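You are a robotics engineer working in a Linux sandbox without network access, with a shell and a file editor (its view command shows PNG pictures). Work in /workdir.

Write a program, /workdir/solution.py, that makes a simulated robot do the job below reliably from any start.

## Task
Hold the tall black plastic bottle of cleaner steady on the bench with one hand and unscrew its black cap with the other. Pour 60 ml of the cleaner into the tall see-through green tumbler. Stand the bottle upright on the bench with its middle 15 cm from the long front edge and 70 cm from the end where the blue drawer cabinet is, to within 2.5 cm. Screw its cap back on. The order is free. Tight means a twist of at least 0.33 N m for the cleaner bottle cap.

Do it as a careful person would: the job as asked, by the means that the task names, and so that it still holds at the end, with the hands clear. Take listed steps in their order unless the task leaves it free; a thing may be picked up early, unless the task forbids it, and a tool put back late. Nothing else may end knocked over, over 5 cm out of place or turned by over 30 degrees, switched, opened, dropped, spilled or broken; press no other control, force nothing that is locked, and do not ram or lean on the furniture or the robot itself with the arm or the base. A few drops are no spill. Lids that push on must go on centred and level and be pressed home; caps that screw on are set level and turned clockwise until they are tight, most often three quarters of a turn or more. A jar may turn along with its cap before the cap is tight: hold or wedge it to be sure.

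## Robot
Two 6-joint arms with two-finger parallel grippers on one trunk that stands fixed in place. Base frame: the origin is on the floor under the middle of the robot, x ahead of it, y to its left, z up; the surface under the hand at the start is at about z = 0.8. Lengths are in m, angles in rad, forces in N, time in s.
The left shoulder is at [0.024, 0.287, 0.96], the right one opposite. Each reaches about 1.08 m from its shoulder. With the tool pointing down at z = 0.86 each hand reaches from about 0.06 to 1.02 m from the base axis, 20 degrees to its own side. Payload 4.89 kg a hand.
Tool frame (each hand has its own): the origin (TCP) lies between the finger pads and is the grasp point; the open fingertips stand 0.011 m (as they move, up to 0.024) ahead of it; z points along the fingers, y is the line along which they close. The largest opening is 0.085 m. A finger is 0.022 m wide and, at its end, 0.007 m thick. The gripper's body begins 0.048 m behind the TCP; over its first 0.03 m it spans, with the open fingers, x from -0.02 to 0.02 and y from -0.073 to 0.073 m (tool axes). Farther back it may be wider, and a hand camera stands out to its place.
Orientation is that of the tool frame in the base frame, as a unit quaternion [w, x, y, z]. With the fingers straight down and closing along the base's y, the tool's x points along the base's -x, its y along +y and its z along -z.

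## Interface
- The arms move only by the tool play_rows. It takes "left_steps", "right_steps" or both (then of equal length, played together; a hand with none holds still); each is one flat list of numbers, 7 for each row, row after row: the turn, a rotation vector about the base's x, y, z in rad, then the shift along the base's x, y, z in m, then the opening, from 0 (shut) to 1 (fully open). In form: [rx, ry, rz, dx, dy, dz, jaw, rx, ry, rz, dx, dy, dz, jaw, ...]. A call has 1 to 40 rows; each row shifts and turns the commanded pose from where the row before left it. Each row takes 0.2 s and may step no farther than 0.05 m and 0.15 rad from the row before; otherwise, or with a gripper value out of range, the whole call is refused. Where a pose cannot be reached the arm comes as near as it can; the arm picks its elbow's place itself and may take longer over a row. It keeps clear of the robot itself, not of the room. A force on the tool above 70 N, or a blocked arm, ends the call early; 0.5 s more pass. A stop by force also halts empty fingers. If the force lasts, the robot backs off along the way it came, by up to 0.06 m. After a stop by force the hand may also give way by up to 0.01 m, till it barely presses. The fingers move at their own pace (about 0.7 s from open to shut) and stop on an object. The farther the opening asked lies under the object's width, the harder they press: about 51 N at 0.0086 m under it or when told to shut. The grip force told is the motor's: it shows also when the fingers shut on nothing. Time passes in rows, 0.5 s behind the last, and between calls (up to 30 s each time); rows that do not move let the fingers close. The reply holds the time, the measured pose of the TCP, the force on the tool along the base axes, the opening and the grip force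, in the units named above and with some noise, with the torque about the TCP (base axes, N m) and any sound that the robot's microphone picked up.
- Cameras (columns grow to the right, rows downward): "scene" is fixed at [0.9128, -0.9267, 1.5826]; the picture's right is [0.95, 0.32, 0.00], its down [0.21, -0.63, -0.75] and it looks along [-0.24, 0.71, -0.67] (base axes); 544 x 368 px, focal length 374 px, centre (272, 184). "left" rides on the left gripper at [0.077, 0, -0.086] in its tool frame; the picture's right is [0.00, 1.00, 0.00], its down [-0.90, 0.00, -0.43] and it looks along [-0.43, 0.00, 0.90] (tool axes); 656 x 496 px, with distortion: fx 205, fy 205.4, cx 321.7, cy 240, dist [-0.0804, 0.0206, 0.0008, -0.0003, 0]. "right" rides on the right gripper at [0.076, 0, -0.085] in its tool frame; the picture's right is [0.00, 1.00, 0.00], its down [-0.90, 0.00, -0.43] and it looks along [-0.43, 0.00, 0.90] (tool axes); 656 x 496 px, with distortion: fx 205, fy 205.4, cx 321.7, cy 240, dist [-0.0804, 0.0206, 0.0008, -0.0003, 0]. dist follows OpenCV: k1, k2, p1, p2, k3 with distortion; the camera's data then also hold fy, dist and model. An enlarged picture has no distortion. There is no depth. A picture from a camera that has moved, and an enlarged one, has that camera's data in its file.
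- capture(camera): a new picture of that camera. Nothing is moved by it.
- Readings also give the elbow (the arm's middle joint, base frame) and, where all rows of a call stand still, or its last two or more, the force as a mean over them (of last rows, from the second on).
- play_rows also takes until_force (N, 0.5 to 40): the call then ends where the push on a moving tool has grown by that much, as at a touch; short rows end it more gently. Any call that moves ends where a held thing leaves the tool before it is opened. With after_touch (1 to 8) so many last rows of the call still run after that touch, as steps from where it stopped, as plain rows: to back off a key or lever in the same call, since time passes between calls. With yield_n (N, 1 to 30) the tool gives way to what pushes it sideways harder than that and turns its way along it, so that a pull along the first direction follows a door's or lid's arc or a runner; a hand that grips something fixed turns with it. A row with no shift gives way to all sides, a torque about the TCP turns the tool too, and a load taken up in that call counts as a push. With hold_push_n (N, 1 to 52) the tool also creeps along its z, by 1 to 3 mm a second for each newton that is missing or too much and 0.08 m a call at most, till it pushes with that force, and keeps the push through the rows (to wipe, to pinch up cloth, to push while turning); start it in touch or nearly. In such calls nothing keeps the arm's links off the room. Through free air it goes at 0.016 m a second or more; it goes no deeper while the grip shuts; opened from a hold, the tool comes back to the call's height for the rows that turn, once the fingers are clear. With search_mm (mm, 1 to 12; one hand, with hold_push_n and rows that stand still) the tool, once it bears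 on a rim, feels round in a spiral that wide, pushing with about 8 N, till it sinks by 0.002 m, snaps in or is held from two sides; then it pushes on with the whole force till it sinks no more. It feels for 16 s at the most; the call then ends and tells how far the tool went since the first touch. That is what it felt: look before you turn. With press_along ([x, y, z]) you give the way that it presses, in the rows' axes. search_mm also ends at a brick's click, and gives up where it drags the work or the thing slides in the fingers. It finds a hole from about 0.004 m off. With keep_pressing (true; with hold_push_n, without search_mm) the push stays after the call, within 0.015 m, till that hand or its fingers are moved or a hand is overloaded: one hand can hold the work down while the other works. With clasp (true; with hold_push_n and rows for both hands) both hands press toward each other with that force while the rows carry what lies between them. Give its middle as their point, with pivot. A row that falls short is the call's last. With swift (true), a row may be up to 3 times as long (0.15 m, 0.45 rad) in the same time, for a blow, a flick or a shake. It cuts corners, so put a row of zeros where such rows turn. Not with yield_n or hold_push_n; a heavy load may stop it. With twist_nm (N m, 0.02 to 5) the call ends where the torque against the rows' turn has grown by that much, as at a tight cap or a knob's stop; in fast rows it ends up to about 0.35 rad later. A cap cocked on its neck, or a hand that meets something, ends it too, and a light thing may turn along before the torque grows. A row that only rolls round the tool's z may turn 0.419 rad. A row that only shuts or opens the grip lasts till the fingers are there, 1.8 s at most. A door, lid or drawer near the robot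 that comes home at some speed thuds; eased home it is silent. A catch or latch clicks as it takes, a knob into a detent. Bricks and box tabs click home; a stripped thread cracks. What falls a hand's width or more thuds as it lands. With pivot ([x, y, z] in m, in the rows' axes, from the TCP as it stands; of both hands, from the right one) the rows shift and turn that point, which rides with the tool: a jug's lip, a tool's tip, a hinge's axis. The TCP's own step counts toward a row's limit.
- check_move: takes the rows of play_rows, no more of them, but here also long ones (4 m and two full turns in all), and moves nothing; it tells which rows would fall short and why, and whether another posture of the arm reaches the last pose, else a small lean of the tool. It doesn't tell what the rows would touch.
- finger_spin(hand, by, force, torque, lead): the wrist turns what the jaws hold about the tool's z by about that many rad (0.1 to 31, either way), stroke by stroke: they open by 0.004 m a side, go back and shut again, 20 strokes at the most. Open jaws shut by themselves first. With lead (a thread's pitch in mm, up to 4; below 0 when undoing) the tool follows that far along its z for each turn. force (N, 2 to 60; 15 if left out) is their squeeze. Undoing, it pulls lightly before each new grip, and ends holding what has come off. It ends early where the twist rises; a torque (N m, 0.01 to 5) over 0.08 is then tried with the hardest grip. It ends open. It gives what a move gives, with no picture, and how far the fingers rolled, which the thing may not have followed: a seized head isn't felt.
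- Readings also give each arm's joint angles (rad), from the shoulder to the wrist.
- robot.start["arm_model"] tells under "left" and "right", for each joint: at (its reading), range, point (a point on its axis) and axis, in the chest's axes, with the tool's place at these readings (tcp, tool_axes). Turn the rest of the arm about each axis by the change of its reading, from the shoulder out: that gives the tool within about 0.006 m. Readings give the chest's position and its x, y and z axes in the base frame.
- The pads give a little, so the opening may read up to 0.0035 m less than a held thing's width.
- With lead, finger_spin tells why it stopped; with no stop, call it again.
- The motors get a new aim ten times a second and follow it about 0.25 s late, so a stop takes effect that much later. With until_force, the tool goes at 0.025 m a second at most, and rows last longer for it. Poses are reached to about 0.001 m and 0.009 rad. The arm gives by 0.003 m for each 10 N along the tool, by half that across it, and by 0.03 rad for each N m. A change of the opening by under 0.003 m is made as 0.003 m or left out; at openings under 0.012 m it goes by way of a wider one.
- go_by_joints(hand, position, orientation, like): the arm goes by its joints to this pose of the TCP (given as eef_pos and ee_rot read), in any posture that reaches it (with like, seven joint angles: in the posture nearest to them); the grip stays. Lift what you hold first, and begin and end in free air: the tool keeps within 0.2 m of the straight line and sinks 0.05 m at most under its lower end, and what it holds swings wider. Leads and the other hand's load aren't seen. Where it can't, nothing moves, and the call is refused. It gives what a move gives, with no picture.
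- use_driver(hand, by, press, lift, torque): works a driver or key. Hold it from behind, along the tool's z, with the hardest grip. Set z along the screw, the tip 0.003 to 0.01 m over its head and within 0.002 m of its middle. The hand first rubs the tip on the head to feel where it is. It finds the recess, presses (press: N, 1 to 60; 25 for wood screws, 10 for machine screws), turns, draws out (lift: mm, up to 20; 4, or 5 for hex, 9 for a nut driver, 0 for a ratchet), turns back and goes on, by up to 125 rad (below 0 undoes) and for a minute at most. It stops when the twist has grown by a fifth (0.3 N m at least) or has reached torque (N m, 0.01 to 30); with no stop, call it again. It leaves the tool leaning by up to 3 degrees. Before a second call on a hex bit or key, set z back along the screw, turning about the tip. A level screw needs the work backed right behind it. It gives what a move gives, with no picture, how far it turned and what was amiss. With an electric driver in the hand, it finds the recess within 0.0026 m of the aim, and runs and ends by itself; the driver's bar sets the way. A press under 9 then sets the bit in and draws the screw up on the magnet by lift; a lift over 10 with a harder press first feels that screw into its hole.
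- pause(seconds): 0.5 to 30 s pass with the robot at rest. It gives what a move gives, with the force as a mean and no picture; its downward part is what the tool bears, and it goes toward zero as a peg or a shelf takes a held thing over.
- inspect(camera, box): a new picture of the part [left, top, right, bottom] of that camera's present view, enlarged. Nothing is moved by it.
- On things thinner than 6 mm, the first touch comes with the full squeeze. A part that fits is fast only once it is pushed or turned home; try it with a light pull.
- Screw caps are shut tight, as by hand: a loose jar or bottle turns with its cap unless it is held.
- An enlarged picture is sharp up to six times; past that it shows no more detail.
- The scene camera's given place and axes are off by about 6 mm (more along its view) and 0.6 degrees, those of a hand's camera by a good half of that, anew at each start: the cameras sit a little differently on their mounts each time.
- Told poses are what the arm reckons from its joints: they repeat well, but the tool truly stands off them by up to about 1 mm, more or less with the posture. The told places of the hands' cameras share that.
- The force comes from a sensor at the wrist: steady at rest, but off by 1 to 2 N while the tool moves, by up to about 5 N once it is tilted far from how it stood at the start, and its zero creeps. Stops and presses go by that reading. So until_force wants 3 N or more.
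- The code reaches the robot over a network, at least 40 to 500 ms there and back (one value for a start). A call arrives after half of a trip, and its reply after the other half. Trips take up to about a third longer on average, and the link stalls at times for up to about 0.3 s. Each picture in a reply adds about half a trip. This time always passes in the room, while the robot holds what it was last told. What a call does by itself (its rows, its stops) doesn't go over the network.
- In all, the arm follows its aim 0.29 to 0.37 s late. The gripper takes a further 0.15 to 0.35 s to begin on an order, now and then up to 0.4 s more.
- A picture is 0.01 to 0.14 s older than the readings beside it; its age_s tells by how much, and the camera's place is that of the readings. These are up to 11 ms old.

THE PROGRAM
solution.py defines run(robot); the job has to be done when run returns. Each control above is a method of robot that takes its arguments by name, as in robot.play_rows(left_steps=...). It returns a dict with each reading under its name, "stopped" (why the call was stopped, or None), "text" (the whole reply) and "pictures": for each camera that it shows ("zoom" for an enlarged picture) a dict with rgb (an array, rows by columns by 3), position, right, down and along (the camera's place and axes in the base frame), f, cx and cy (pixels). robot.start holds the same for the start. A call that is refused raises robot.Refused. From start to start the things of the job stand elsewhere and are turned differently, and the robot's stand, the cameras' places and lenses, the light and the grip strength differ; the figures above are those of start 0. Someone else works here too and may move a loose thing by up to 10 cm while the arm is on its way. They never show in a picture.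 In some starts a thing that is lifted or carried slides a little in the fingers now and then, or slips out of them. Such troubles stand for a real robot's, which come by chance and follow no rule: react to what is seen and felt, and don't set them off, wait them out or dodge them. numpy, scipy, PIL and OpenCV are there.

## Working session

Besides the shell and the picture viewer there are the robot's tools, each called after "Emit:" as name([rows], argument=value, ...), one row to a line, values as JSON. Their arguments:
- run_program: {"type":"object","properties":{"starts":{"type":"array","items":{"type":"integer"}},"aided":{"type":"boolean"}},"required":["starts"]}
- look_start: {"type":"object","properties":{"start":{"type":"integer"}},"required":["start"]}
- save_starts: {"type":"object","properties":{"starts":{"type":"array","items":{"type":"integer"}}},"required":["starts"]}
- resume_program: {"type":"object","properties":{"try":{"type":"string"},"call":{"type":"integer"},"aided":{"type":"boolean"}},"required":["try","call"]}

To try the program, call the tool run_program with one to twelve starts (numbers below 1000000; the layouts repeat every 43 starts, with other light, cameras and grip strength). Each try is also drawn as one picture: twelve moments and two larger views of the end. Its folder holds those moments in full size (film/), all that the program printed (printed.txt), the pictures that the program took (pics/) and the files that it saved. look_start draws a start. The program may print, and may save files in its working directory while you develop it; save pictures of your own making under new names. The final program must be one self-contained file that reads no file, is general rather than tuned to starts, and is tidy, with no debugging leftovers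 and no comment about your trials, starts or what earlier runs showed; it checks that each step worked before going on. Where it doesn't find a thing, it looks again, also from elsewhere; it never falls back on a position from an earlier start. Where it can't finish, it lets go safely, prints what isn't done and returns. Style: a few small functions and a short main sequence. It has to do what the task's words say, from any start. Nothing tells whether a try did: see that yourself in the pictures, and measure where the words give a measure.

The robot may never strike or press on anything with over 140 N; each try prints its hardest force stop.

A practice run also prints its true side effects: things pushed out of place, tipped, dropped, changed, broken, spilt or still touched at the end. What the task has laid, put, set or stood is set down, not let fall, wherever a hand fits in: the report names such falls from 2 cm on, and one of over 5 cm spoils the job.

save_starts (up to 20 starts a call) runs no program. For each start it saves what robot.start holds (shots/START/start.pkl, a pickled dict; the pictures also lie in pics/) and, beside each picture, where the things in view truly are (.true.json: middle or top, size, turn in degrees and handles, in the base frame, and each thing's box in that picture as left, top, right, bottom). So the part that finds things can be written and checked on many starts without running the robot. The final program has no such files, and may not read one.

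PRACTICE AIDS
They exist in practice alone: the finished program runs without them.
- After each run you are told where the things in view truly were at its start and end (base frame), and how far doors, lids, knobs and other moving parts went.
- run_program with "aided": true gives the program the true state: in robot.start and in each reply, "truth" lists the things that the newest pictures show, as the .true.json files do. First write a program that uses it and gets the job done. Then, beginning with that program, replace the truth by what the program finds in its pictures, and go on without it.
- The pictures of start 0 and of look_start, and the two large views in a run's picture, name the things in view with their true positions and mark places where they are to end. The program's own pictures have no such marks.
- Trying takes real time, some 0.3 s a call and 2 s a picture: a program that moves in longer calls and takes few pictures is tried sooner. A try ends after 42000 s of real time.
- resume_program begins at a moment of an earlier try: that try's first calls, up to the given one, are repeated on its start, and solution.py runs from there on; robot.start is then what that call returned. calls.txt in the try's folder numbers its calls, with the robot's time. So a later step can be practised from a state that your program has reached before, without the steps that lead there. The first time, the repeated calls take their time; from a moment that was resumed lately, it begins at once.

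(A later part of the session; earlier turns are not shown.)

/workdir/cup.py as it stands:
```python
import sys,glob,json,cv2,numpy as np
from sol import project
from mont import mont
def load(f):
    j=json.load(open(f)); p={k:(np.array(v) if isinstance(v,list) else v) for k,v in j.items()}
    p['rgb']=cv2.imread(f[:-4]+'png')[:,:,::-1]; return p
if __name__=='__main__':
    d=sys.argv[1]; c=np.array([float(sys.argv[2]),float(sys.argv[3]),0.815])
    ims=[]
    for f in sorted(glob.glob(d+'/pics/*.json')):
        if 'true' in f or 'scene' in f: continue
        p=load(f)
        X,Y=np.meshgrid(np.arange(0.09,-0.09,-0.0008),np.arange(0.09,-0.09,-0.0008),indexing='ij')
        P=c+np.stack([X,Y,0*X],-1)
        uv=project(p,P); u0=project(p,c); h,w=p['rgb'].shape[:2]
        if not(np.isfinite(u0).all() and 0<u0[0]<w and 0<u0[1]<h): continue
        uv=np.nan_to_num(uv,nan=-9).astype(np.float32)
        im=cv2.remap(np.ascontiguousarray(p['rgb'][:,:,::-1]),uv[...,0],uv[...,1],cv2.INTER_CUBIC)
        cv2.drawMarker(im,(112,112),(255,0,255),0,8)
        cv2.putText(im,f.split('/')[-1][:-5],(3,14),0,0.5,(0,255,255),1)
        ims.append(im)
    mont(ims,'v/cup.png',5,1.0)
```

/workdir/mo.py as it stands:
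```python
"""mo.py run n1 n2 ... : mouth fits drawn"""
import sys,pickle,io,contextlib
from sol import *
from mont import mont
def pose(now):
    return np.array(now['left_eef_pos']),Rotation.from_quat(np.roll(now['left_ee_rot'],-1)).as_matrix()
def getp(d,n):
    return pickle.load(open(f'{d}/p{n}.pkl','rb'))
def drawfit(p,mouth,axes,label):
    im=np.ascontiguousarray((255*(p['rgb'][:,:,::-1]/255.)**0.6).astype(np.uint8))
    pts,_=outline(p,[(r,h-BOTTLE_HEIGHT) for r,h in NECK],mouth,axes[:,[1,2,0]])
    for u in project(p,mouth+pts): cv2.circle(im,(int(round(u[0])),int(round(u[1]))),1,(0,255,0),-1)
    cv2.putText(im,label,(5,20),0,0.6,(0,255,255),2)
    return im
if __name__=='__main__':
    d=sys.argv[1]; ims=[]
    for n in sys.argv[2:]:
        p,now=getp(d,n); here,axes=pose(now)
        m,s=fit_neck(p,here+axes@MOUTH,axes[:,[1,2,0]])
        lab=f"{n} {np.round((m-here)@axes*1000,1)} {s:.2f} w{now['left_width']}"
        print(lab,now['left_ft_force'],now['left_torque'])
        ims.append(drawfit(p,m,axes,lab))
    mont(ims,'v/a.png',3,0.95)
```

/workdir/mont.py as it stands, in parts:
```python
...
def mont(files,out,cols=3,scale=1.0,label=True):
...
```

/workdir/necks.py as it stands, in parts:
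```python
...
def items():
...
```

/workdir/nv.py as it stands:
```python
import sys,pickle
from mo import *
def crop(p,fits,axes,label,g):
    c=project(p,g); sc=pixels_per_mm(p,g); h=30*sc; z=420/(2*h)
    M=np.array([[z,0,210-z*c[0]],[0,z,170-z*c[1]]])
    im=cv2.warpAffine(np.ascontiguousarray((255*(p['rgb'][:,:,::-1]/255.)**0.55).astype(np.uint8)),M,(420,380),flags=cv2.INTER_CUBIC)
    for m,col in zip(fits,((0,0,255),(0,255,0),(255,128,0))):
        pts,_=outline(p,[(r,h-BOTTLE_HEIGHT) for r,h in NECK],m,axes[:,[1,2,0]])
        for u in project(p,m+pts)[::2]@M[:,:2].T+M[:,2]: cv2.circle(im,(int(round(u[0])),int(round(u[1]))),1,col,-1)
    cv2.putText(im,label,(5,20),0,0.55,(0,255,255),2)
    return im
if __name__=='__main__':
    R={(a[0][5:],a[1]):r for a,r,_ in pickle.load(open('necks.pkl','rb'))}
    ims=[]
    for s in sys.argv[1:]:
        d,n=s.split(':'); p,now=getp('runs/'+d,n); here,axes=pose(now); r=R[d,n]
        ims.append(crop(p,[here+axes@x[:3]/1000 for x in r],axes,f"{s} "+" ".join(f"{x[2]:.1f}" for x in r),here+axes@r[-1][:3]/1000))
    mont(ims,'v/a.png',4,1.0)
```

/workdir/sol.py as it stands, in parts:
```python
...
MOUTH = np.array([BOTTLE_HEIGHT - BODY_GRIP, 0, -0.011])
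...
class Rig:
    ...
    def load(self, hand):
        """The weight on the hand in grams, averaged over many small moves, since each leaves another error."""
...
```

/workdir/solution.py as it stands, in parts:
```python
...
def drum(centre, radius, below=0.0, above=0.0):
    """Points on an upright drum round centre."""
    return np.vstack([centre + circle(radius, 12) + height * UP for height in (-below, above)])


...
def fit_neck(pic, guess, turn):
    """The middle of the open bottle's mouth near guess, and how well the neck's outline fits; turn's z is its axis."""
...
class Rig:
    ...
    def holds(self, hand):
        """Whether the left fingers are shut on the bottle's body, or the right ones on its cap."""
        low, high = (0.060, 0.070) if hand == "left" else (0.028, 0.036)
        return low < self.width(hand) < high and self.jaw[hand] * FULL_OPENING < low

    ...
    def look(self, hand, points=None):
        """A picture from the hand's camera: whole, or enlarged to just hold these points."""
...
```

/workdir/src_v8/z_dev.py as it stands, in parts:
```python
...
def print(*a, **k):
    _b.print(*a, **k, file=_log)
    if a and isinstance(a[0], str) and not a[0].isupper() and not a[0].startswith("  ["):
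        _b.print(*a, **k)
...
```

View /workdir/v/a.png

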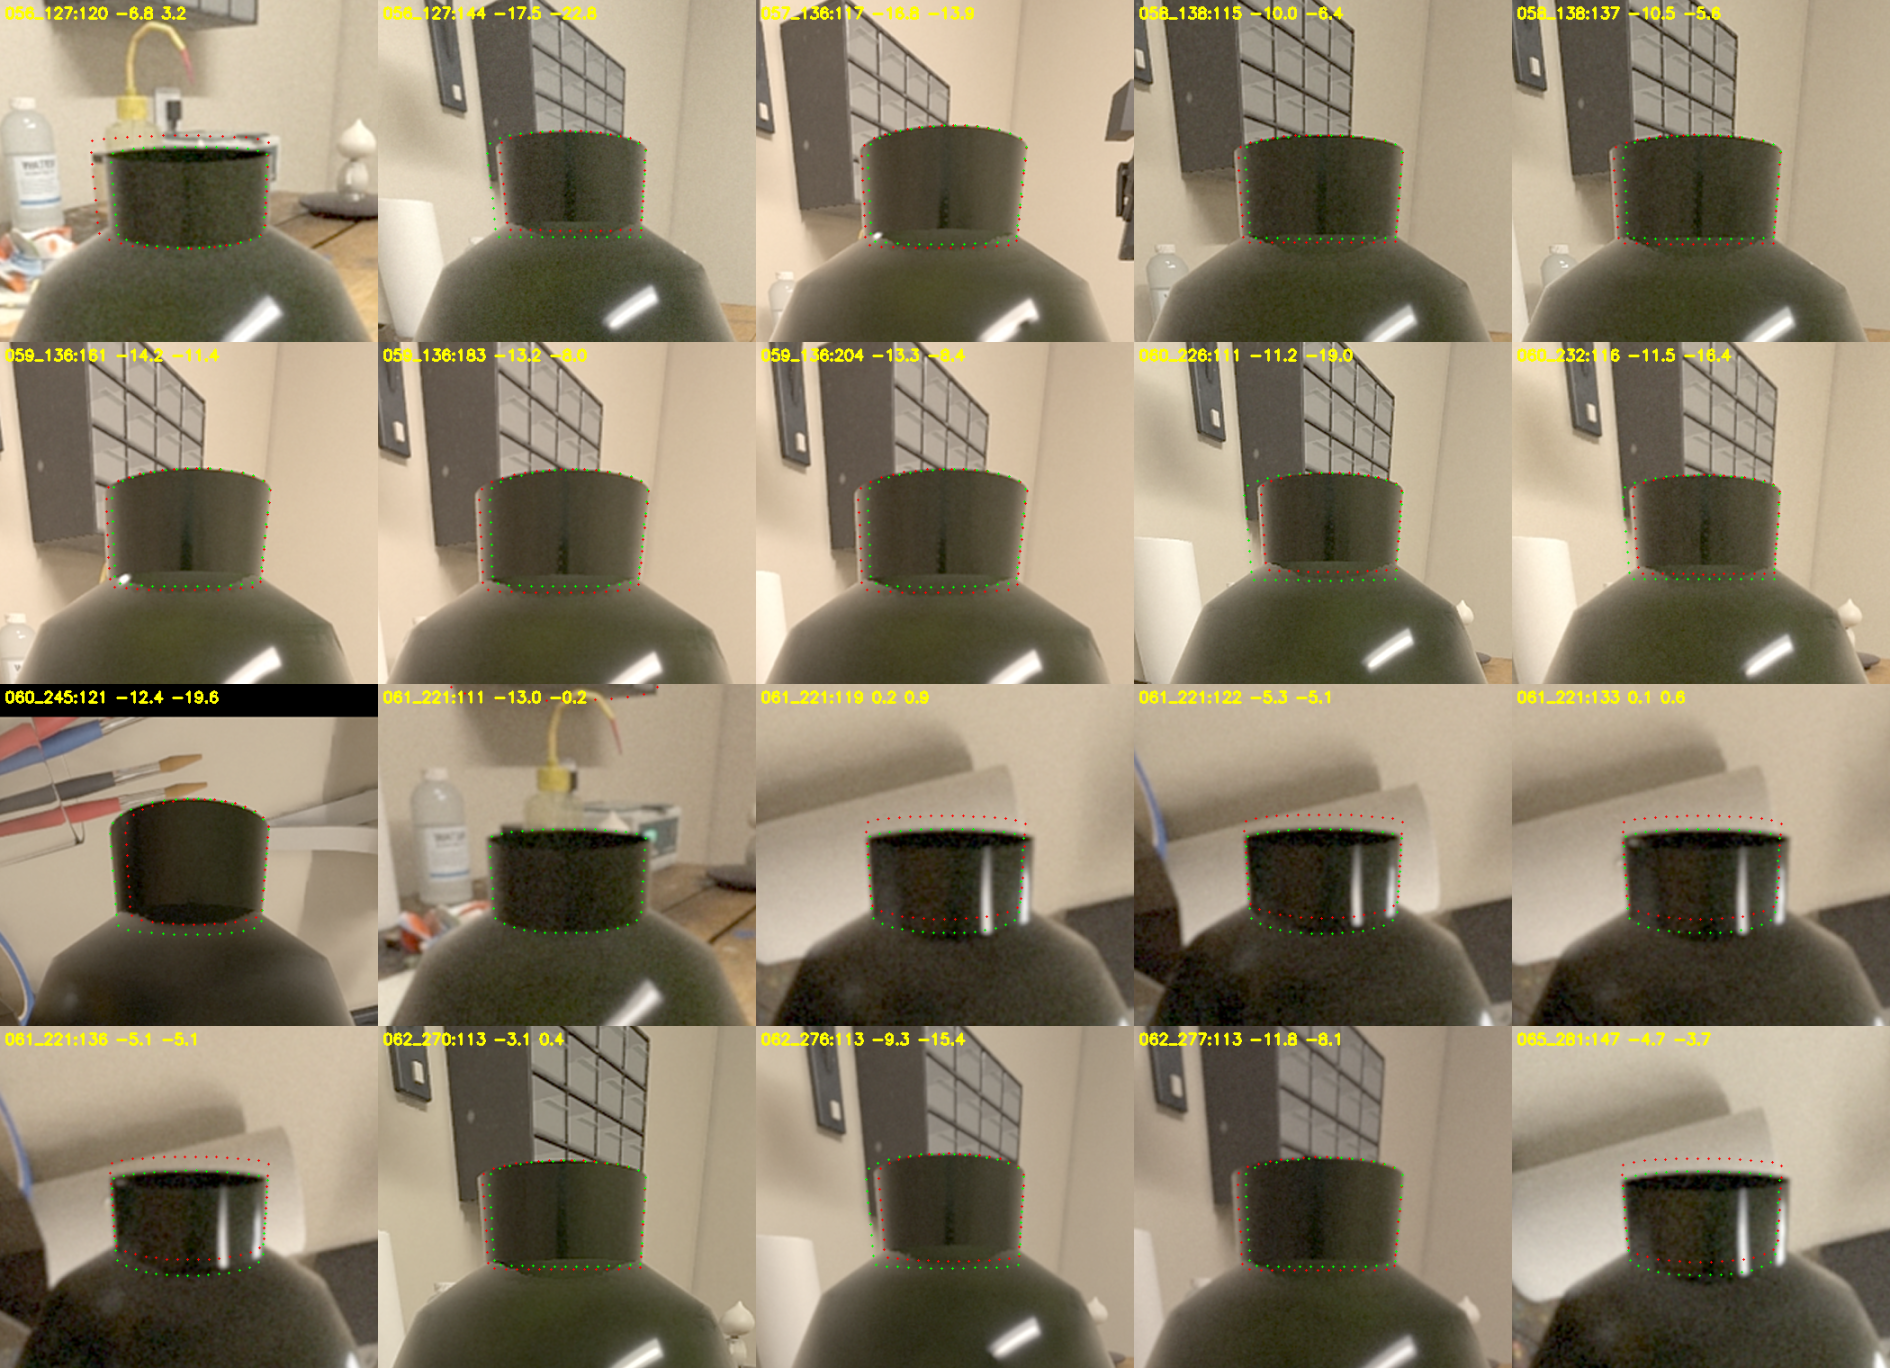

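```bash
cd /workdir; ls; cat build.sh; sh build.sh final; python3 lint.py; awk 'length>120' solution.py; wc solution.py; diff solution.py final_v8.py
```

```text
allan.py
build.sh
chk62.py
cup.py
cup2.py
e1.py
e2.py
e3.py
e4.py
e5.py
e6.py
e7.py
e8.py
e9.py
ed.py
exp.sh
final_037.py
final_v5.py
final_v6.py
final_v7.py
final_v8.py
final_v9.py
first.py
g1.py
g2.py
g3.py
g4.py
g5.py
gset.pkl
gset.py
hb.py
kin.py
lib0.py
lint.py
lv.py
lv2.py
lv3.py
mo.py
mont.py
necks.pkl
necks.py
necks2.py
necks3.pkl
necks3.py
necks4.py
nset.pkl
nset.py
nv.py
pics
pk.py
pv.py
reach.py
rep.py
rep2.py
rp.py
runs
shots
side.py
sol.py
sol_v9.py
solution.py
src
src_v1
src_v2
src_v3
src_v3b
src_v4
src_v4b
src_v5
src_v6
src_v7
src_v8
start0
t1.py
t10.py
t11.py
t12.py
t13.py
t14.py
t15.py
t16.py
t17.py
t18.py
t19.py
t2.py
t20.py
t21.py
t22.py
t3.py
t4.py
t5.py
t55.py
t6.py
t7.py
t8.py
t9.py
tab.py
v
vis.py
x1.py
x10.py
x11.py
x12.py
x13.py
x14.py
x15.py
x16.py
x17.py
x18.py
x2.py
x3.py
x4.py
x5.py
x6.py
x7.py
x8.py
x9.py
x90.py
x91.py
cd /workdir; cat src/[a-f]_*.py > sol.py
if [ "$1" = final ]; then grep -vE '^\s*print\("([A-Z]+"|dip:)' sol.py > solution.py; else cat sol.py src/z_dev.py > solution.py; fi
python3 -c "import solution"; rm -f log.txt
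[(17, 'centre_over_bottle'), (17, 'screw_on'), (18, 'turn_cap_over'), (19, 'find_goal'), (19, 'fit_neck'), (20, 'pour'), (22, 'run'), (25, 'bring_bottle')] 104
 1058  5840 46240 solution.py
123,128c123,127
< def climb(score, starts):
<     """The highest of the local maxima of score that lie within millimetres of the starts, and its value."""
<     fits = [minimize(lambda x: -score(x), start, method="Nelder-Mead", bounds=start[:, None] + [-0.008, 0.008],
<                      options=dict(initial_simplex=start + 0.001 * np.eye(4, 3, -1), xatol=5e-5, fatol=1e-3, maxfev=150))
<             for start in starts]
<     best = min(fits, key=lambda fit: fit.fun)
---
> def climb(score, start):
>     """The local maximum of score within millimetres of start, and its value."""
>     simplex = np.vstack([start, start + 0.001 * np.eye(len(start))])
>     best = minimize(lambda x: -score(x), start, method="Nelder-Mead",
>                     options=dict(initial_simplex=simplex, xatol=5e-5, fatol=1e-3, maxfev=150))
241,247d239
< def neck_sharpness(pic, gray, points, outward):
<     """How sharply the picture turns light at the outline points, and stays so, which it does not at a glint."""
<     pixels = project(pic, points)
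<     beyond = np.min([sample(gray, pixels + mm * outward) for mm in (0.25, 1.5, 2.75)], 0)
<     return np.sum(np.maximum(np.nan_to_num(beyond - sample(gray, pixels - 0.25 * outward)), 0) ** 0.7)
< 
< 
249c241,243
<     """The middle of the open bottle's mouth near guess, and how well the neck's outline fits.
---
>     """The middle of the open bottle's mouth near guess, and how well the neck's outline fits; turn's z is its axis."""
>     def sharpness(mouth):
>         return np.sum(darker_inside(pic, gray, mouth + shape[0], shape[1], 0.25 * scale) ** 0.7)
251,262c245,248
<     The columns of turn point across the picture, away from the camera and along the bottle.
<     """
<     def best_at(depth):
<         mouths = lattice(guess + depth * turn[:, 1], turn.T[[0, 2]], 0.0255, 0.0015)
<         scores = outline_score(pic, mouths, outline(pic, neck, guess, turn), 0.8 * scale)
<         return mouths[scores.argmax()], scores.max()
< 
<     def refine(near, starts):
<         points, normals = outline(pic, neck, near, turn)
<         return climb(lambda mouth: neck_sharpness(pic, gray, mouth + points, scale * normals), starts)[0]
< 
<     neck, scale = [(radius, height - BOTTLE_HEIGHT) for radius, height in NECK], pixels_per_mm(pic, guess)
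---
>     shape = outline(pic, [(radius, height - BOTTLE_HEIGHT) for radius, height in NECK], guess, turn)
>     scale = pixels_per_mm(pic, guess)
>     mouths = lattice(guess, np.eye(3), 0.018, 0.0015)
>     scores = outline_score(pic, mouths, shape, 0.8 * scale)
264,266c250,252
<     rough, fits = zip(*map(best_at, np.linspace(-0.018, 0.018, 9)))
<     mouth = refine(guess, rough)
<     return refine(mouth, [mouth - drop * turn[:, 2] for drop in (0, 0.0015, 0.003)]), max(fits)
---
>     best, sight = mouths[np.argsort(-scores)[:4]], guess - pic["position"]
>     starts = [*best, *(best[0] + part * sight for part in (-0.15, -0.1, -0.05, 0.05))]
>     return max((climb(sharpness, start) for start in starts), key=lambda fit: fit[1])[0], scores.max()
296c282
<     return climb(lambda centre: rim_score(pic, gray, centre, gap), [starts[rim_score(pic, gray, starts, gap).argmax()]])
---
>     return climb(lambda centre: rim_score(pic, gray, centre, gap), starts[rim_score(pic, gray, starts, gap).argmax()])
491c477
<         """The weight on the hand in grams, averaged over many small moves, since each leaves another error."""
---
>         """The downward force on the hand, averaged over many small moves, since each leaves another error."""
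496c482
<         return np.mean(forces) / 9.81 * 1000
---
>         return np.mean(forces)
638,641c624
<     """Carry the shut bottle by its cap to the goal and hand it to the left hand. Returns about how much it holds.
< 
<     The force sensor's zero creeps, so the empty hand is weighed both before and after.
<     """
---
>     """Carry the shut bottle by its cap to the goal and hand it to the left hand. Returns about how much it holds."""
651c634
<             filled = rig.load("right") - EMPTY_GRAMS
---
>             volume = (rig.load("right") - tare) / 9.81 * 1000 - EMPTY_GRAMS
655c638
<             if rig.holds("right") and filled - tare > AMOUNT and take_by_body(rig, SHUT, goal, 0.02):
---
>             if rig.holds("right") and volume > AMOUNT and take_by_body(rig, SHUT, goal, 0.02):
657,658c640
<                 rig.shift("right", 0.01 * UP)
<                 return filled - (tare + rig.load("right")) / 2
---
>                 return volume
962,963c944,945
<                 if see_mouth(rig)[0] < MOUTH[0] - 0.012:
<                     raise Slip("it has slid down in the left hand")
---
>                 if np.linalg.norm(see_mouth(rig) - MOUTH) > 0.014:
>                     raise Slip("it has slid in the left hand")
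```

```bash
cd /workdir; cp solution.py final_v10.py; nproc; ls -ld --time-style=full-iso runs/05[5-9]* runs/06* | awk '{print $6,$7,$9}' | cut -c1-19,30-; cat chk62.py
```

```text
2
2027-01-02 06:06:07 runs/055_start127
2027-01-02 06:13:15 runs/056_start127
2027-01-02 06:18:38 runs/057_start136
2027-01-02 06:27:55 runs/058_start138
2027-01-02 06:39:01 runs/059_start136
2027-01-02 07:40:32 runs/060_start216
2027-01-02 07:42:42 runs/060_start217
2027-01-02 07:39:16 runs/060_start221
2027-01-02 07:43:58 runs/060_start222
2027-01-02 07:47:12 runs/060_start223
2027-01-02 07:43:02 runs/060_start224
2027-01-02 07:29:58 runs/060_start225
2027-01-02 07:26:24 runs/060_start226
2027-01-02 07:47:51 runs/060_start229
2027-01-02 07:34:24 runs/060_start232
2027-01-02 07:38:50 runs/060_start245
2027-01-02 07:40:05 runs/060_start251
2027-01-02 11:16:51 runs/061_start221
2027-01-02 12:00:29 runs/062_start258
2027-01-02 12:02:37 runs/062_start261
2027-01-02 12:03:42 runs/062_start262
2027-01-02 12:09:17 runs/062_start263
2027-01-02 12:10:05 runs/062_start270
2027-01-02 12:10:41 runs/062_start271
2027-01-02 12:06:37 runs/062_start273
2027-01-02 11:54:26 runs/062_start274
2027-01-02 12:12:23 runs/062_start276
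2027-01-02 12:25:26 runs/062_start277
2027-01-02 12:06:19 runs/062_start278
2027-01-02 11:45:58 runs/062_start294
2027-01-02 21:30:45 runs/063_start100
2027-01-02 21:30:46 runs/063_start17
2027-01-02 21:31:11 runs/063_start251
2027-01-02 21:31:22 runs/063_start270
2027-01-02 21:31:12 runs/063_start274
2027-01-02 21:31:39 runs/063_start9
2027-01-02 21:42:12 runs/064_start274
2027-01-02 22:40:47 runs/065_start274
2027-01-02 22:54:27 runs/065_start280
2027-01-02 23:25:56 runs/065_start281
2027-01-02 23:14:14 runs/065_start282
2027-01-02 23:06:19 runs/065_start283
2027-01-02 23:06:54 runs/065_start284
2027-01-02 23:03:07 runs/065_start285
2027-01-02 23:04:31 runs/065_start286
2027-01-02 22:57:34 runs/065_start287
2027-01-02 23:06:40 runs/065_start289
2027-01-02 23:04:30 runs/065_start290
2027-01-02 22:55:22 runs/065_start291
import io,contextlib,numpy as np
from lv3 import *
R={258:(.947,.118,.535,-.147,.53,-.05),261:(.947,.118,.534,-.147,.53,-.05),262:(.947,.068,.538,-.199,.53,-.1),263:(.897,.069,.482,-.201,.48,-.1),
270:(.897,.168,.482,-.107,.48,0),271:(.947,.069,.528,-.211,.53,-.1),273:(.847,.068,.433,-.202,.43,-.1),274:(.947,.118,.529,-.149,.53,-.05),
276:(.897,.168,.487,-.107,.48,0),277:(.997,.018,.591,-.247,.58,-.15),278:(.947,.018,.536,-.255,.53,-.15),294:(.947,.219,.535,-.05,.53,.05)}
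ims=[]
for s,(rx,ry,bx,by,sx,sy) in R.items():
    rim0=np.array([rx,ry,0.8915]); rows=[]
    G=gauges(f'runs/062_start{s}',rim0)
    for f,p in G:
        rim,S=wide(p,rim0)
        with contextlib.redirect_stdout(io.StringIO()): ml,sc=read_level(p,rim)
        rows.append((round(ml,1),round(sc,2)))
    ims.append(draw(p,rim,f"{s}: {ml:.1f} ({sc:.2f})"))
    print(s,'off goal mm',round(1000*np.hypot(bx-sx-.01,by-sy+.1),1),'levels',[(float(a),float(b)) for a,b in rows])
mont(ims,'v/a.png',6,1.2)
```

```bash
cd /workdir; sed -n 225,275p solution.py; grep -n "def see_mouth" -A22 solution.py; cat necks4.py
```

```text
        dark = np.nan_to_num(np.clip(np.median(gray) - sample(gray, project(pic, grid)), -0.3, 1.2))
        votes.append(gaussian_filter(dark, 3) - 0.8 * gaussian_filter(dark, 10))
    return peaks(np.min(votes, 0) + np.mean(votes, 0), grid, 4, 10)


def fit_standing(pic, shape, guess, reach):
    """The foot of a dark shape that stands on the bench within reach of guess, and how well its outline fits."""
    foot = at_height(guess, BENCH_Z)
    scale = pic["f"] / np.linalg.norm(foot + np.mean(shape, 0)[1] * UP - pic["position"])
    for half, step in ((reach, 0.006), (0.012, 0.002), (0.003, 0.0005)):
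        feet = plane(foot, half, step).reshape(-1, 3)
        scores = outline_score(pic, feet, outline(pic, shape, foot), max(1.0, 0.6 * step * scale))
        foot = feet[scores.argmax()]
    return foot, scores.max()


def neck_sharpness(pic, gray, points, outward):
    """How sharply the picture turns light at the outline points, and stays so, which it does not at a glint."""
    pixels = project(pic, points)
    beyond = np.min([sample(gray, pixels + mm * outward) for mm in (0.25, 1.5, 2.75)], 0)
    return np.sum(np.maximum(np.nan_to_num(beyond - sample(gray, pixels - 0.25 * outward)), 0) ** 0.7)


def fit_neck(pic, guess, turn):
    """The middle of the open bottle's mouth near guess, and how well the neck's outline fits.

    The columns of turn point across the picture, away from the camera and along the bottle.
    """
    def best_at(depth):
        mouths = lattice(guess + depth * turn[:, 1], turn.T[[0, 2]], 0.0255, 0.0015)
        scores = outline_score(pic, mouths, outline(pic, neck, guess, turn), 0.8 * scale)
        return mouths[scores.argmax()], scores.max()

    def refine(near, starts):
        points, normals = outline(pic, neck, near, turn)
        return climb(lambda mouth: neck_sharpness(pic, gray, mouth + points, scale * normals), starts)[0]

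    neck, scale = [(radius, height - BOTTLE_HEIGHT) for radius, height in NECK], pixels_per_mm(pic, guess)
    gray = gaussian_filter(pic["rgb"].mean(-1), 0.15 * scale)
    rough, fits = zip(*map(best_at, np.linspace(-0.018, 0.018, 9)))
    mouth = refine(guess, rough)
    return refine(mouth, [mouth - drop * turn[:, 2] for drop in (0, 0.0015, 0.003)]), max(fits)


# ---------------------------------------------------------------- the tumbler

def rim_score(pic, gray, centres, gap):
    """Up to 1: how clearly a thin pale level ring of the tumbler's size shows round each of the centres."""
    pixels = project(pic, centres[..., None, :] + circle(RIM_RADIUS))
    normals = gap * ring_normals(pixels)
    ridge = sample(gray, pixels) - np.maximum(sample(gray, pixels + normals), sample(gray, pixels - normals))
593:def see_mouth(rig):
594-    """The middle of the held bottle's mouth in the left tool's axes."""
595-    for _ in range(2):
596-        here, axes = rig.pose("left")
597-        guess = here + axes @ MOUTH
598-        mouth, score = fit_neck(rig.look("left", drum(guess, 0.035, 0.035, 0.035)), guess, axes[:, [1, 2, 0]])
599-        if score > 0.45 and rig.holds("left"):
600-            return (mouth - here) @ axes
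601-        rig.shift("left", 0.02 * UP)
602-    raise Slip("the bottle's neck is not where it should be in the left hand")
603-
604-
605-# ---------------------------------------------------------------- bringing the bottle
606-
607-def centre_over_bottle(rig, foot):
608-    """Look down on the bottle from two sides, which also gives the right camera's own error. Returns its foot."""
609-    sides = from_above(CAP_YAW - 2.4), from_above(CAP_YAW)
610-    for _ in range(5):
611-        seen = []
612-        for axes in sides:
613-            rig.move("right", foot + LOOK_HEIGHT * UP, axes, swing=0.14)
614-            seen.append(see_bottle(rig, SHUT, foot))
615-        if seen[0] is None or seen[1] is None:
import pickle,numpy as np,sys
from nv import *
from cup import load
np.set_printoptions(precision=2,suppress=True,linewidth=170)
R=pickle.load(open('necks3.pkl','rb'))
D=np.array([r[3][1]-r[3][0] for r in R]); print(len(R),'median',np.median(D,0),'mad',np.median(abs(D-np.median(D,0)),0))
ims=[]; lo,hi=float(sys.argv[1]),float(sys.argv[2])
for (f,here,axes,r),d in zip(R,D):
    if lo<np.linalg.norm(d[:3])<=hi and r[0][3]>0.4:
        lab=f.split('/')[1].replace('start','')+':'+f[-13:-10]
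        print(lab,r[0],r[1],round(axes[2,0],2))
        ims.append(crop(load(f),[here+axes@x[:3]/1000 for x in r],axes,f"{lab} "+" ".join(f"{x[2]:.1f}" for x in r),here+axes@r[-1][:3]/1000))
if ims: mont(ims[:20],'v/a.png',5,0.9)
pairs=[(a,b) for a,b in zip(R,R[1:]) if a[0][:-13]==b[0][:-13] and int(b[0][-13:-10])-int(a[0][-13:-10])<=5 and min(a[3][0][3],b[3][0][3])>0.4 and a[2][2,0]<0.9]
for j,n in enumerate(('old','new')):
    e=np.array([np.linalg.norm(a[3][j][:3]-b[3][j][:3]) for a,b in pairs]); print(n,len(e),'pair diff pct50/90/99/max',np.percentile(e,[50,90,99,100]))
```

```bash
cd /workdir; cat necks3.py | head -40; ls runs/036_start39 | head -5; ls runs/036_start39/*202* runs/036_start41/*97* runs/055_start127/p*9* 2>/dev/null | head; ls runs/055_start127/pics | head -20
```

```text
import pickle,sys,numpy as np
from multiprocessing import Pool
from sol import *
from cup import load
import sol_v9
def one(a):
    f,here,axes=a[:3]; p=load(f); g=here+axes@MOUTH; r=[]
    for fn in (sol_v9.fit_neck,fit_neck):
        m,s=fn(p,g,axes[:,[1,2,0]]); r.append([*((m-here)@axes*1000),s])
    return f,here,axes,np.array(r)
if __name__=='__main__':
    with Pool(2) as P: R=P.map(one,pickle.load(open('nset.pkl','rb')),4)
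    pickle.dump(R,open('necks3.pkl','wb')); print(len(R))
calls.txt
film.png
log.txt
p10.pkl
p120.pkl
runs/036_start39/p202.pkl
runs/036_start41/p97.pkl
runs/055_start127/p49.pkl
runs/055_start127/p9.pkl
114_left.json
114_left.png
115_right.json
115_right.png
118_left.json
118_left.png
122_zoom.json
122_zoom.png
123_zoom.json
123_zoom.png
126_zoom.json
126_zoom.png
128_zoom.json
128_zoom.png
134_left.json
134_left.png
140_right.json
140_right.png
142_right.json
142_right.png
```

```bash
cd /workdir; cat > nb.py <<'E'
import pickle,numpy as np,time
from sol import *
import sol_v9
from nv import *
ims=[]
for f in ('runs/036_start39/p202.pkl','runs/036_start41/p97.pkl','runs/055_start127/p9.pkl','runs/055_start127/p11.pkl'):
    d=pickle.load(open(f,'rb'))
    print(f,type(d), list(d.keys())[:30] if isinstance(d,dict) else [type(x) for x in d])
E
timeout 60 python3 nb.py; cat nset.py | head -30
```

```text
runs/036_start39/p202.pkl <class 'tuple'> [<class 'dict'>, <class 'dict'>]
runs/036_start41/p97.pkl <class 'tuple'> [<class 'dict'>, <class 'dict'>]
runs/055_start127/p9.pkl <class 'tuple'> [<class 'dict'>, <class 'dict'>]
runs/055_start127/p11.pkl <class 'tuple'> [<class 'dict'>, <class 'dict'>]
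"""all neck pictures of runs >= 25, with the tool pose taken from the camera's data"""
import glob,json,pickle,re,numpy as np
from sol import *
out=[]
for d in sorted(glob.glob('runs/0*')):
    if int(d[5:8])<25: continue
    for f in sorted(glob.glob(d+'/pics/*zoom.json')):
        j={k:np.array(v) for k,v in json.load(open(f)).items()}; r,a,dn=j['right'],j['along'],j['down']
        axes=np.stack([-0.903*dn-0.43*a,r,-0.43*dn+0.903*a],1); axes=Rotation.from_matrix(axes).as_matrix()
        here=j['position']-axes@[0.077,0,-0.086]; uv=project(j,here+axes@MOUTH)
        if (215<j['f']<245 and 265<uv[0]<320 and 118<uv[1]<140 or 255<j['f']<285 and axes[2,0]>0.99 and 300<uv[0]<345 and 145<uv[1]<165) and abs(axes[2,2])<0.05: out.append((f,here,axes,float(j['f']),uv))
print(len(out)); F=np.array([o[3] for o in out]); A=np.array([o[4] for o in out])
print(np.histogram(F,12)); print(np.percentile(A,[0,2,10,50,90,98,100],axis=0).round(1))
pickle.dump(out,open('nset.pkl','wb'))
```

```bash
cd /workdir; cat > nb.py <<'E'
import pickle,numpy as np,time
from sol import *
import sol_v9
for f in ('runs/036_start39/p202.pkl','runs/036_start41/p97.pkl','runs/055_start127/p9.pkl','runs/055_start127/p11.pkl'):
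    a,b=pickle.load(open(f,'rb'))
    j=a if 'rgb' in a else b
    j={k:np.array(v) if isinstance(v,(list,tuple)) else v for k,v in j.items()}
    r,al,dn=j['right'],j['along'],j['down']
    axes=np.stack([-0.903*dn-0.43*al,r,-0.43*dn+0.903*al],1); axes=Rotation.from_matrix(axes).as_matrix()
    here=j['position']-axes@[0.077,0,-0.086]; g=here+axes@MOUTH
    for fn in (sol_v9.fit_neck,fit_neck):
        t=time.time(); m,s=fn(j,g,axes[:,[1,2,0]]); print(f,((m-here)@axes*1000).round(1),round(s,2),round(time.time()-t,2))
E
timeout 100 python3 nb.py; grep -n "^MOUTH" solution.py
```

```text
runs/036_start39/p202.pkl [ 83.  -15.   17.5] 0.22 0.42
runs/036_start39/p202.pkl [ 59.6   2.4 -20.3] 0.47 0.45
runs/036_start41/p97.pkl [80.2 -6.2  7.8] 0.22 0.27
runs/036_start41/p97.pkl [ 82.3 -12.9  10.8] 0.31 0.48
runs/055_start127/p9.pkl [57.  -3.1 -0.4] 0.36 0.31
runs/055_start127/p9.pkl [ 57.6   1.2 -25. ] 0.48 0.47
runs/055_start127/p11.pkl [56.8 -3.2  0.1] 0.36 0.4
runs/055_start127/p11.pkl [ 56.5   0.5 -20.8] 0.48 0.48
34:MOUTH = np.array([BOTTLE_HEIGHT - BODY_GRIP, 0, -0.011])
```

```bash
cd /workdir; cat nv.py; cat >> nb.py <<'E'
from nv import *
ims=[]
for f in ('runs/036_start39/p202.pkl','runs/036_start41/p97.pkl','runs/055_start127/p9.pkl','runs/055_start127/p11.pkl'):
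    a,b=pickle.load(open(f,'rb'))
    j=a if 'rgb' in a else b
    j={k:np.array(v) if isinstance(v,(list,tuple)) else v for k,v in j.items()}
    r,al,dn=j['right'],j['along'],j['down']
    axes=np.stack([-0.903*dn-0.43*al,r,-0.43*dn+0.903*al],1); axes=Rotation.from_matrix(axes).as_matrix()
    here=j['position']-axes@[0.077,0,-0.086]; g=here+axes@MOUTH
    ms=[fn(j,g,axes[:,[1,2,0]])[0] for fn in (sol_v9.fit_neck,fit_neck)]
    ims.append(crop(j,ms,axes,f[5:],g))
print(MOUTH)
mont(ims,'v/a.png',4,1.2)
E
timeout 100 python3 nb.py | tail -1; grep -n "see_mouth" solution.py
```

```text
import sys,pickle
from mo import *
def crop(p,fits,axes,label,g):
    c=project(p,g); sc=pixels_per_mm(p,g); h=30*sc; z=420/(2*h)
    M=np.array([[z,0,210-z*c[0]],[0,z,170-z*c[1]]])
    im=cv2.warpAffine(np.ascontiguousarray((255*(p['rgb'][:,:,::-1]/255.)**0.55).astype(np.uint8)),M,(420,380),flags=cv2.INTER_CUBIC)
    for m,col in zip(fits,((0,0,255),(0,255,0),(255,128,0))):
        pts,_=outline(p,[(r,h-BOTTLE_HEIGHT) for r,h in NECK],m,axes[:,[1,2,0]])
        for u in project(p,m+pts)[::2]@M[:,:2].T+M[:,2]: cv2.circle(im,(int(round(u[0])),int(round(u[1]))),1,col,-1)
    cv2.putText(im,label,(5,20),0,0.55,(0,255,255),2)
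    return im
if __name__=='__main__':
    R={(a[0][5:],a[1]):r for a,r,_ in pickle.load(open('necks.pkl','rb'))}
    ims=[]
    for s in sys.argv[1:]:
        d,n=s.split(':'); p,now=getp('runs/'+d,n); here,axes=pose(now); r=R[d,n]
        ims.append(crop(p,[here+axes@x[:3]/1000 for x in r],axes,f"{s} "+" ".join(f"{x[2]:.1f}" for x in r),here+axes@r[-1][:3]/1000))
    mont(ims,'v/a.png',4,1.0)
[ 0.09   0.    -0.011]
593:def see_mouth(rig):
930:            mouth = see_mouth(rig)
962:                if see_mouth(rig)[0] < MOUTH[0] - 0.012:
```

View /workdir/v/a.png

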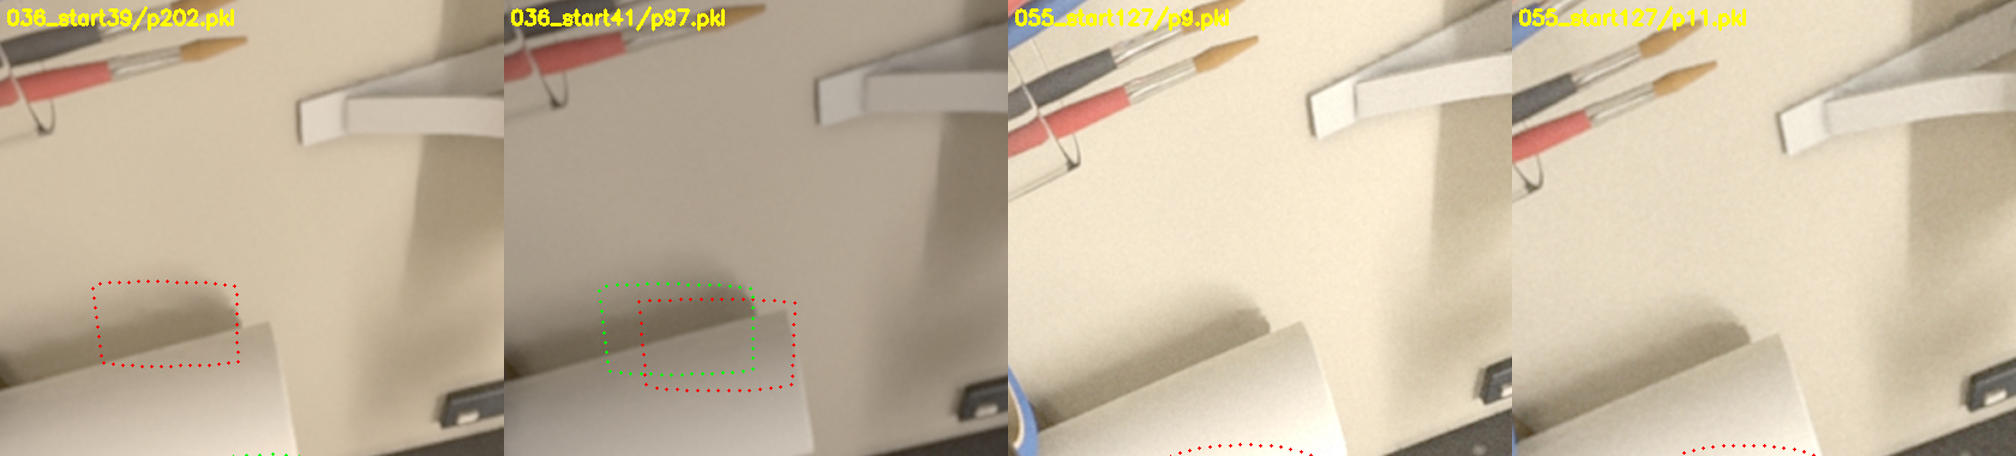

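```bash
cd /workdir; sed -n 868,1058p solution.py
```

```text
        rig.play("right", [rig.aim["right"]] * 12, hold_push_n=6, search_mm=7)
        if held_sideways(rig):
            return True
        rig.move("right", at_height(rig.aim["right"][0], seat[2] + 0.025), step=0.008)
    return False


def screw_on(rig):
    """Seat the cap, let it settle level and turn it; true once it is tight. One that will not seat is turned over."""
    seat = held_foot(rig) + CAP_GRIP * UP
    if not seat_cap(rig, seat):
        turn_cap_over(rig)
        return False
    rig.grip("right", 0.048)
    rig.move("right", seat + 0.003 * UP, from_above(CAP_YAW), step=0.005)
    reply = rig.spin(12, TWIST)
    if rig.width("right") < 0.043:
        rig.shift("right", 0.03 * UP)
    elif "torque asked" in (reply["stopped"] or "") and abs(reply["fingers rolled"]) > 3.5:
        rig.grip("right", CAP_OPENING)
        return True
    else:
        spin_off(rig, seat)
    return False


def stand_and_close(rig, goal):
    """Stand the bottle at the goal and screw its cap on, which is picked up first if it has dropped."""
    for _ in range(6):
        try:
            if not rig.holds("right"):
                fetch_cap(rig, goal)
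            stand_bottle(rig, goal)
            if rig.holds("right") and screw_on(rig):
                return
        except Slip as slip:
            print(f"Trying again: {slip}.")
    raise Failure("the cap could not be screwed on")


# ---------------------------------------------------------------- pouring

def pour_pose(rim, mouth, tilt, lift=0.0):
    """The left hand's pose that has the bottle's lip just over the tumbler at this tilt."""
    axes = from_side(POUR_YAW, tilt=tilt)
    lip = rim + LIP_BACK * from_side(POUR_YAW)[:, 1] + (lip_height(tilt) + lift) * UP
    return lip - axes @ (mouth - [0, NECK_RADIUS, 0]), axes


def face_tumbler(rig, rim):
    """Carry the bottle upright to well in front of the tumbler and look for it again. Returns its rim."""
    lift_bottle(rig, CARRY_Z)
    views = [(at_height(rim + [-0.3, aside, 0], CARRY_Z), from_side(POUR_YAW)) for aside in (0, -0.12, 0.1)]
    return search_tumbler(rig, views, rim, 0.14)


def aim_lip(rig, rim, rest):
    """Bring the lip down over the tumbler by sight, at a tilt that does not pour yet. Returns rim and mouth."""
    for _ in range(4):
        mouth = MOUTH
        for lift in (0.06, 0.02):
            rig.move("left", *pour_pose(rim, mouth, rest, lift), step=0.012, swing=0.04)
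            mouth = see_mouth(rig)
            seen, score = fit_rim(rig.look("left", drum(rim, 0.045, 0.06, 0.01)), rim, 0.02)
            if score < 0.33:
                break
            rim = seen
        else:
            rig.move("left", *pour_pose(rim, mouth, rest), step=0.006)
            return rim, mouth
        rim = face_tumbler(rig, rim)
    raise Failure("the lip could not be brought over the tumbler")


def gauge(rig, rim):
    """Back away, to where the liquid's surface shines, and read the amount. A faint one has to show twice; or None."""
    faint = []
    for away in ([0, 0.05, -0.17], [0, 0.015, -0.05], [0, -0.02, 0.025]):
        rig.shift("left", from_side(POUR_YAW) @ away, step=0.015)
        rig.call("pause", seconds=3)
        level, score = read_level(rig.look("left", drum(rim, 0.032, 0.095, 0.01)), rim)
        if score > 0.36 or score > 0.24 and any(abs(level - other) < 3 for other in faint):
            return level
        faint += [level] * bool(score > 0.24)
    return None


def reach_tumbler(rig, goal, rim, rest):
    """Get the lip over the tumbler; a bottle that slips on the way is stood down and taken again."""
    abreast = np.array([goal[0] + 0.08, rim[1], BENCH_Z])
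    for _ in range(5):
        try:
            if upright(rig):
                carry_bottle(rig, abreast)
                if see_mouth(rig)[0] < MOUTH[0] - 0.012:
                    raise Slip("it has slid down in the left hand")
                rim = face_tumbler(rig, rim)
            return aim_lip(rig, rim, rest)
        except Slip as slip:
            print(f"Taking the bottle again: {slip}.")
            stand_down(rig, abreast)
            cap_aside(rig, goal)
    raise Failure("the bottle keeps slipping")


def dip_bottle(rig, rim, mouth, tilts):
    """Tip the bottle about its lip through the tilts and let the liquid settle."""
    stopped = rig.play("left", [pour_pose(rim, mouth, tilt) for tilt in tilts[[0, 0, 0, *range(len(tilts))]]])
    if stopped:
        raise Failure(f"the pour was stopped: {stopped}")
    rig.call("pause", seconds=3)


def pour(rig, goal, rim, volume):
    """Pour in brisk dips; the level after each tells how full the bottle really is. Returns the amount poured."""
    rest = min(tilt_for(volume, 0) - 0.12, 1.35)
    poured, unread, most = 0.0, [rest], 33
    for _ in range(7):
        gain = outflow(volume, unread)
        if poured + gain > AMOUNT - 3.5:
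            raise Failure(f"the level cannot be read, though about {poured + gain:.0f} ml should have come out")
        rim, mouth = reach_tumbler(rig, goal, rim, rest)
        tilts = plan_dip(volume - gain, rest, min(AMOUNT + 1 - poured - gain, most))
        dip_bottle(rig, rim, mouth, tilts)
        level, unread, most = gauge(rig, rim), [*unread, *tilts], 18
        if level is None:
            continue
        if level > AMOUNT - 3.5:
            return level
        gain = max(level - poured, 1)
        volume = solve(lambda before: outflow(before, unread), gain, volume - 100, volume + 100) - gain
        poured, unread, most = level, [rest], 42
    raise Failure(f"only {poured:.0f} ml came out")


# ---------------------------------------------------------------- the job

def set_down(rig, hand):
    """Set down what the hand still holds in the air, open it and take it clear."""
    here = rig.aim[hand][0]
    if rig.holds(hand) and hand == "right":
        cap_aside(rig, at_height(here, BENCH_Z))
        rig.feel(hand, at_height(rig.aim[hand][0], BENCH_Z + 0.015), 5)
    elif rig.holds(hand) and here[2] > BENCH_Z + BODY_GRIP + 0.003:
        if not upright(rig):
            rig.move(hand, at_height(here - [0.2, 0, 0], CARRY_Z), from_side(POUR_YAW), step=0.015, swing=0.05)
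        rig.feel(hand, at_height(rig.aim[hand][0], BENCH_Z + 0.03), 5)
    let_off(rig, hand)


def let_go(rig):
    for hand in ("right", "left"):
        try:
            set_down(rig, hand)
        except (Failure, rig.robot.Refused) as trouble:
            print(f"The {hand} hand could not get clear: {trouble}.")


def leave_in_place(rig, goal):
    """Let go and see that the shut bottle stands at the goal; if not, carry it there again."""
    for _ in range(3):
        let_go(rig)
        if np.linalg.norm(look_down(rig, SHUT, goal) - goal) < 0.015:
            rig.shift("right", 0.08 * UP)
            return
        bring_bottle(rig, goal)
    raise Failure("the bottle does not stay at its place")


def run(robot):
    rig = Rig(robot)
    undone = ["unscrewing the cap", "pouring 60 ml", "screwing the cap on", "leaving the bottle at its place"]
    try:
        goal = find_goal(rig)
        rim = find_tumbler(rig, goal)
        volume = bring_bottle(rig, goal)
        unscrew(rig, goal)
        undone.remove("unscrewing the cap")
        try:
            print(f"Poured {pour(rig, goal, rim, volume):.0f} ml.")
            undone.remove("pouring 60 ml")
        except Failure as trouble:
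            print(f"Trouble: {trouble}.")
        stand_and_close(rig, goal)
        undone.remove("screwing the cap on")
        leave_in_place(rig, goal)
        undone.remove("leaving the bottle at its place")
    except (Failure, robot.Refused) as trouble:
        print(f"Trouble: {trouble}.")
        let_go(rig)
    print("Not done: " + ", ".join(undone) + "." if undone else "Done.")
```

```bash
cd /workdir; python3 - <<'E'
import glob
for f in glob.glob('src/[a-f]_*.py'):
    s=open(f).read()
    old='''        mouth, score = fit_neck(rig.look("left", drum(guess, 0.035, 0.035, 0.035)), guess, axes[:, [1, 2, 0]])
        if score > 0.45 and rig.holds("left"):
'''
    new='''        mouth, score = fit_neck(rig.look("left", drum(guess, 0.035, 0.035, 0.035)), guess, axes[:, [1, 2, 0]])
        if score > 0.45 and (guess - mouth) @ axes[:, 0] < 0.02 and rig.holds("left"):
'''
    if old in s: open(f,'w').write(s.replace(old,new)); print('patched',f)
E
sh build.sh final; python3 lint.py; awk 'length>120' solution.py; diff solution.py final_v10.py; cp solution.py final_v10.py; cp -r src src_v10; grep -n "print(" solution.py
```

```text
[(17, 'centre_over_bottle'), (17, 'screw_on'), (18, 'turn_cap_over'), (19, 'find_goal'), (19, 'fit_neck'), (20, 'pour'), (22, 'run'), (25, 'bring_bottle')] 104
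660:            print(f"Taking the bottle again: {slip}.")
744:        print(f"Taking the bottle again: {slip}.")
787:        print(f"The cap has to be picked up: {slip}.")
844:        print(f"The cap has to be picked up: {slip}.")
904:            print(f"Trying again: {slip}.")
967:            print(f"Taking the bottle again: {slip}.")
1023:            print(f"The {hand} hand could not get clear: {trouble}.")
1047:            print(f"Poured {pour(rig, goal, rim, volume):.0f} ml.")
1050:            print(f"Trouble: {trouble}.")
1056:        print(f"Trouble: {trouble}.")
1058:    print("Not done: " + ", ".join(undone) + "." if undone else "Done.")
```

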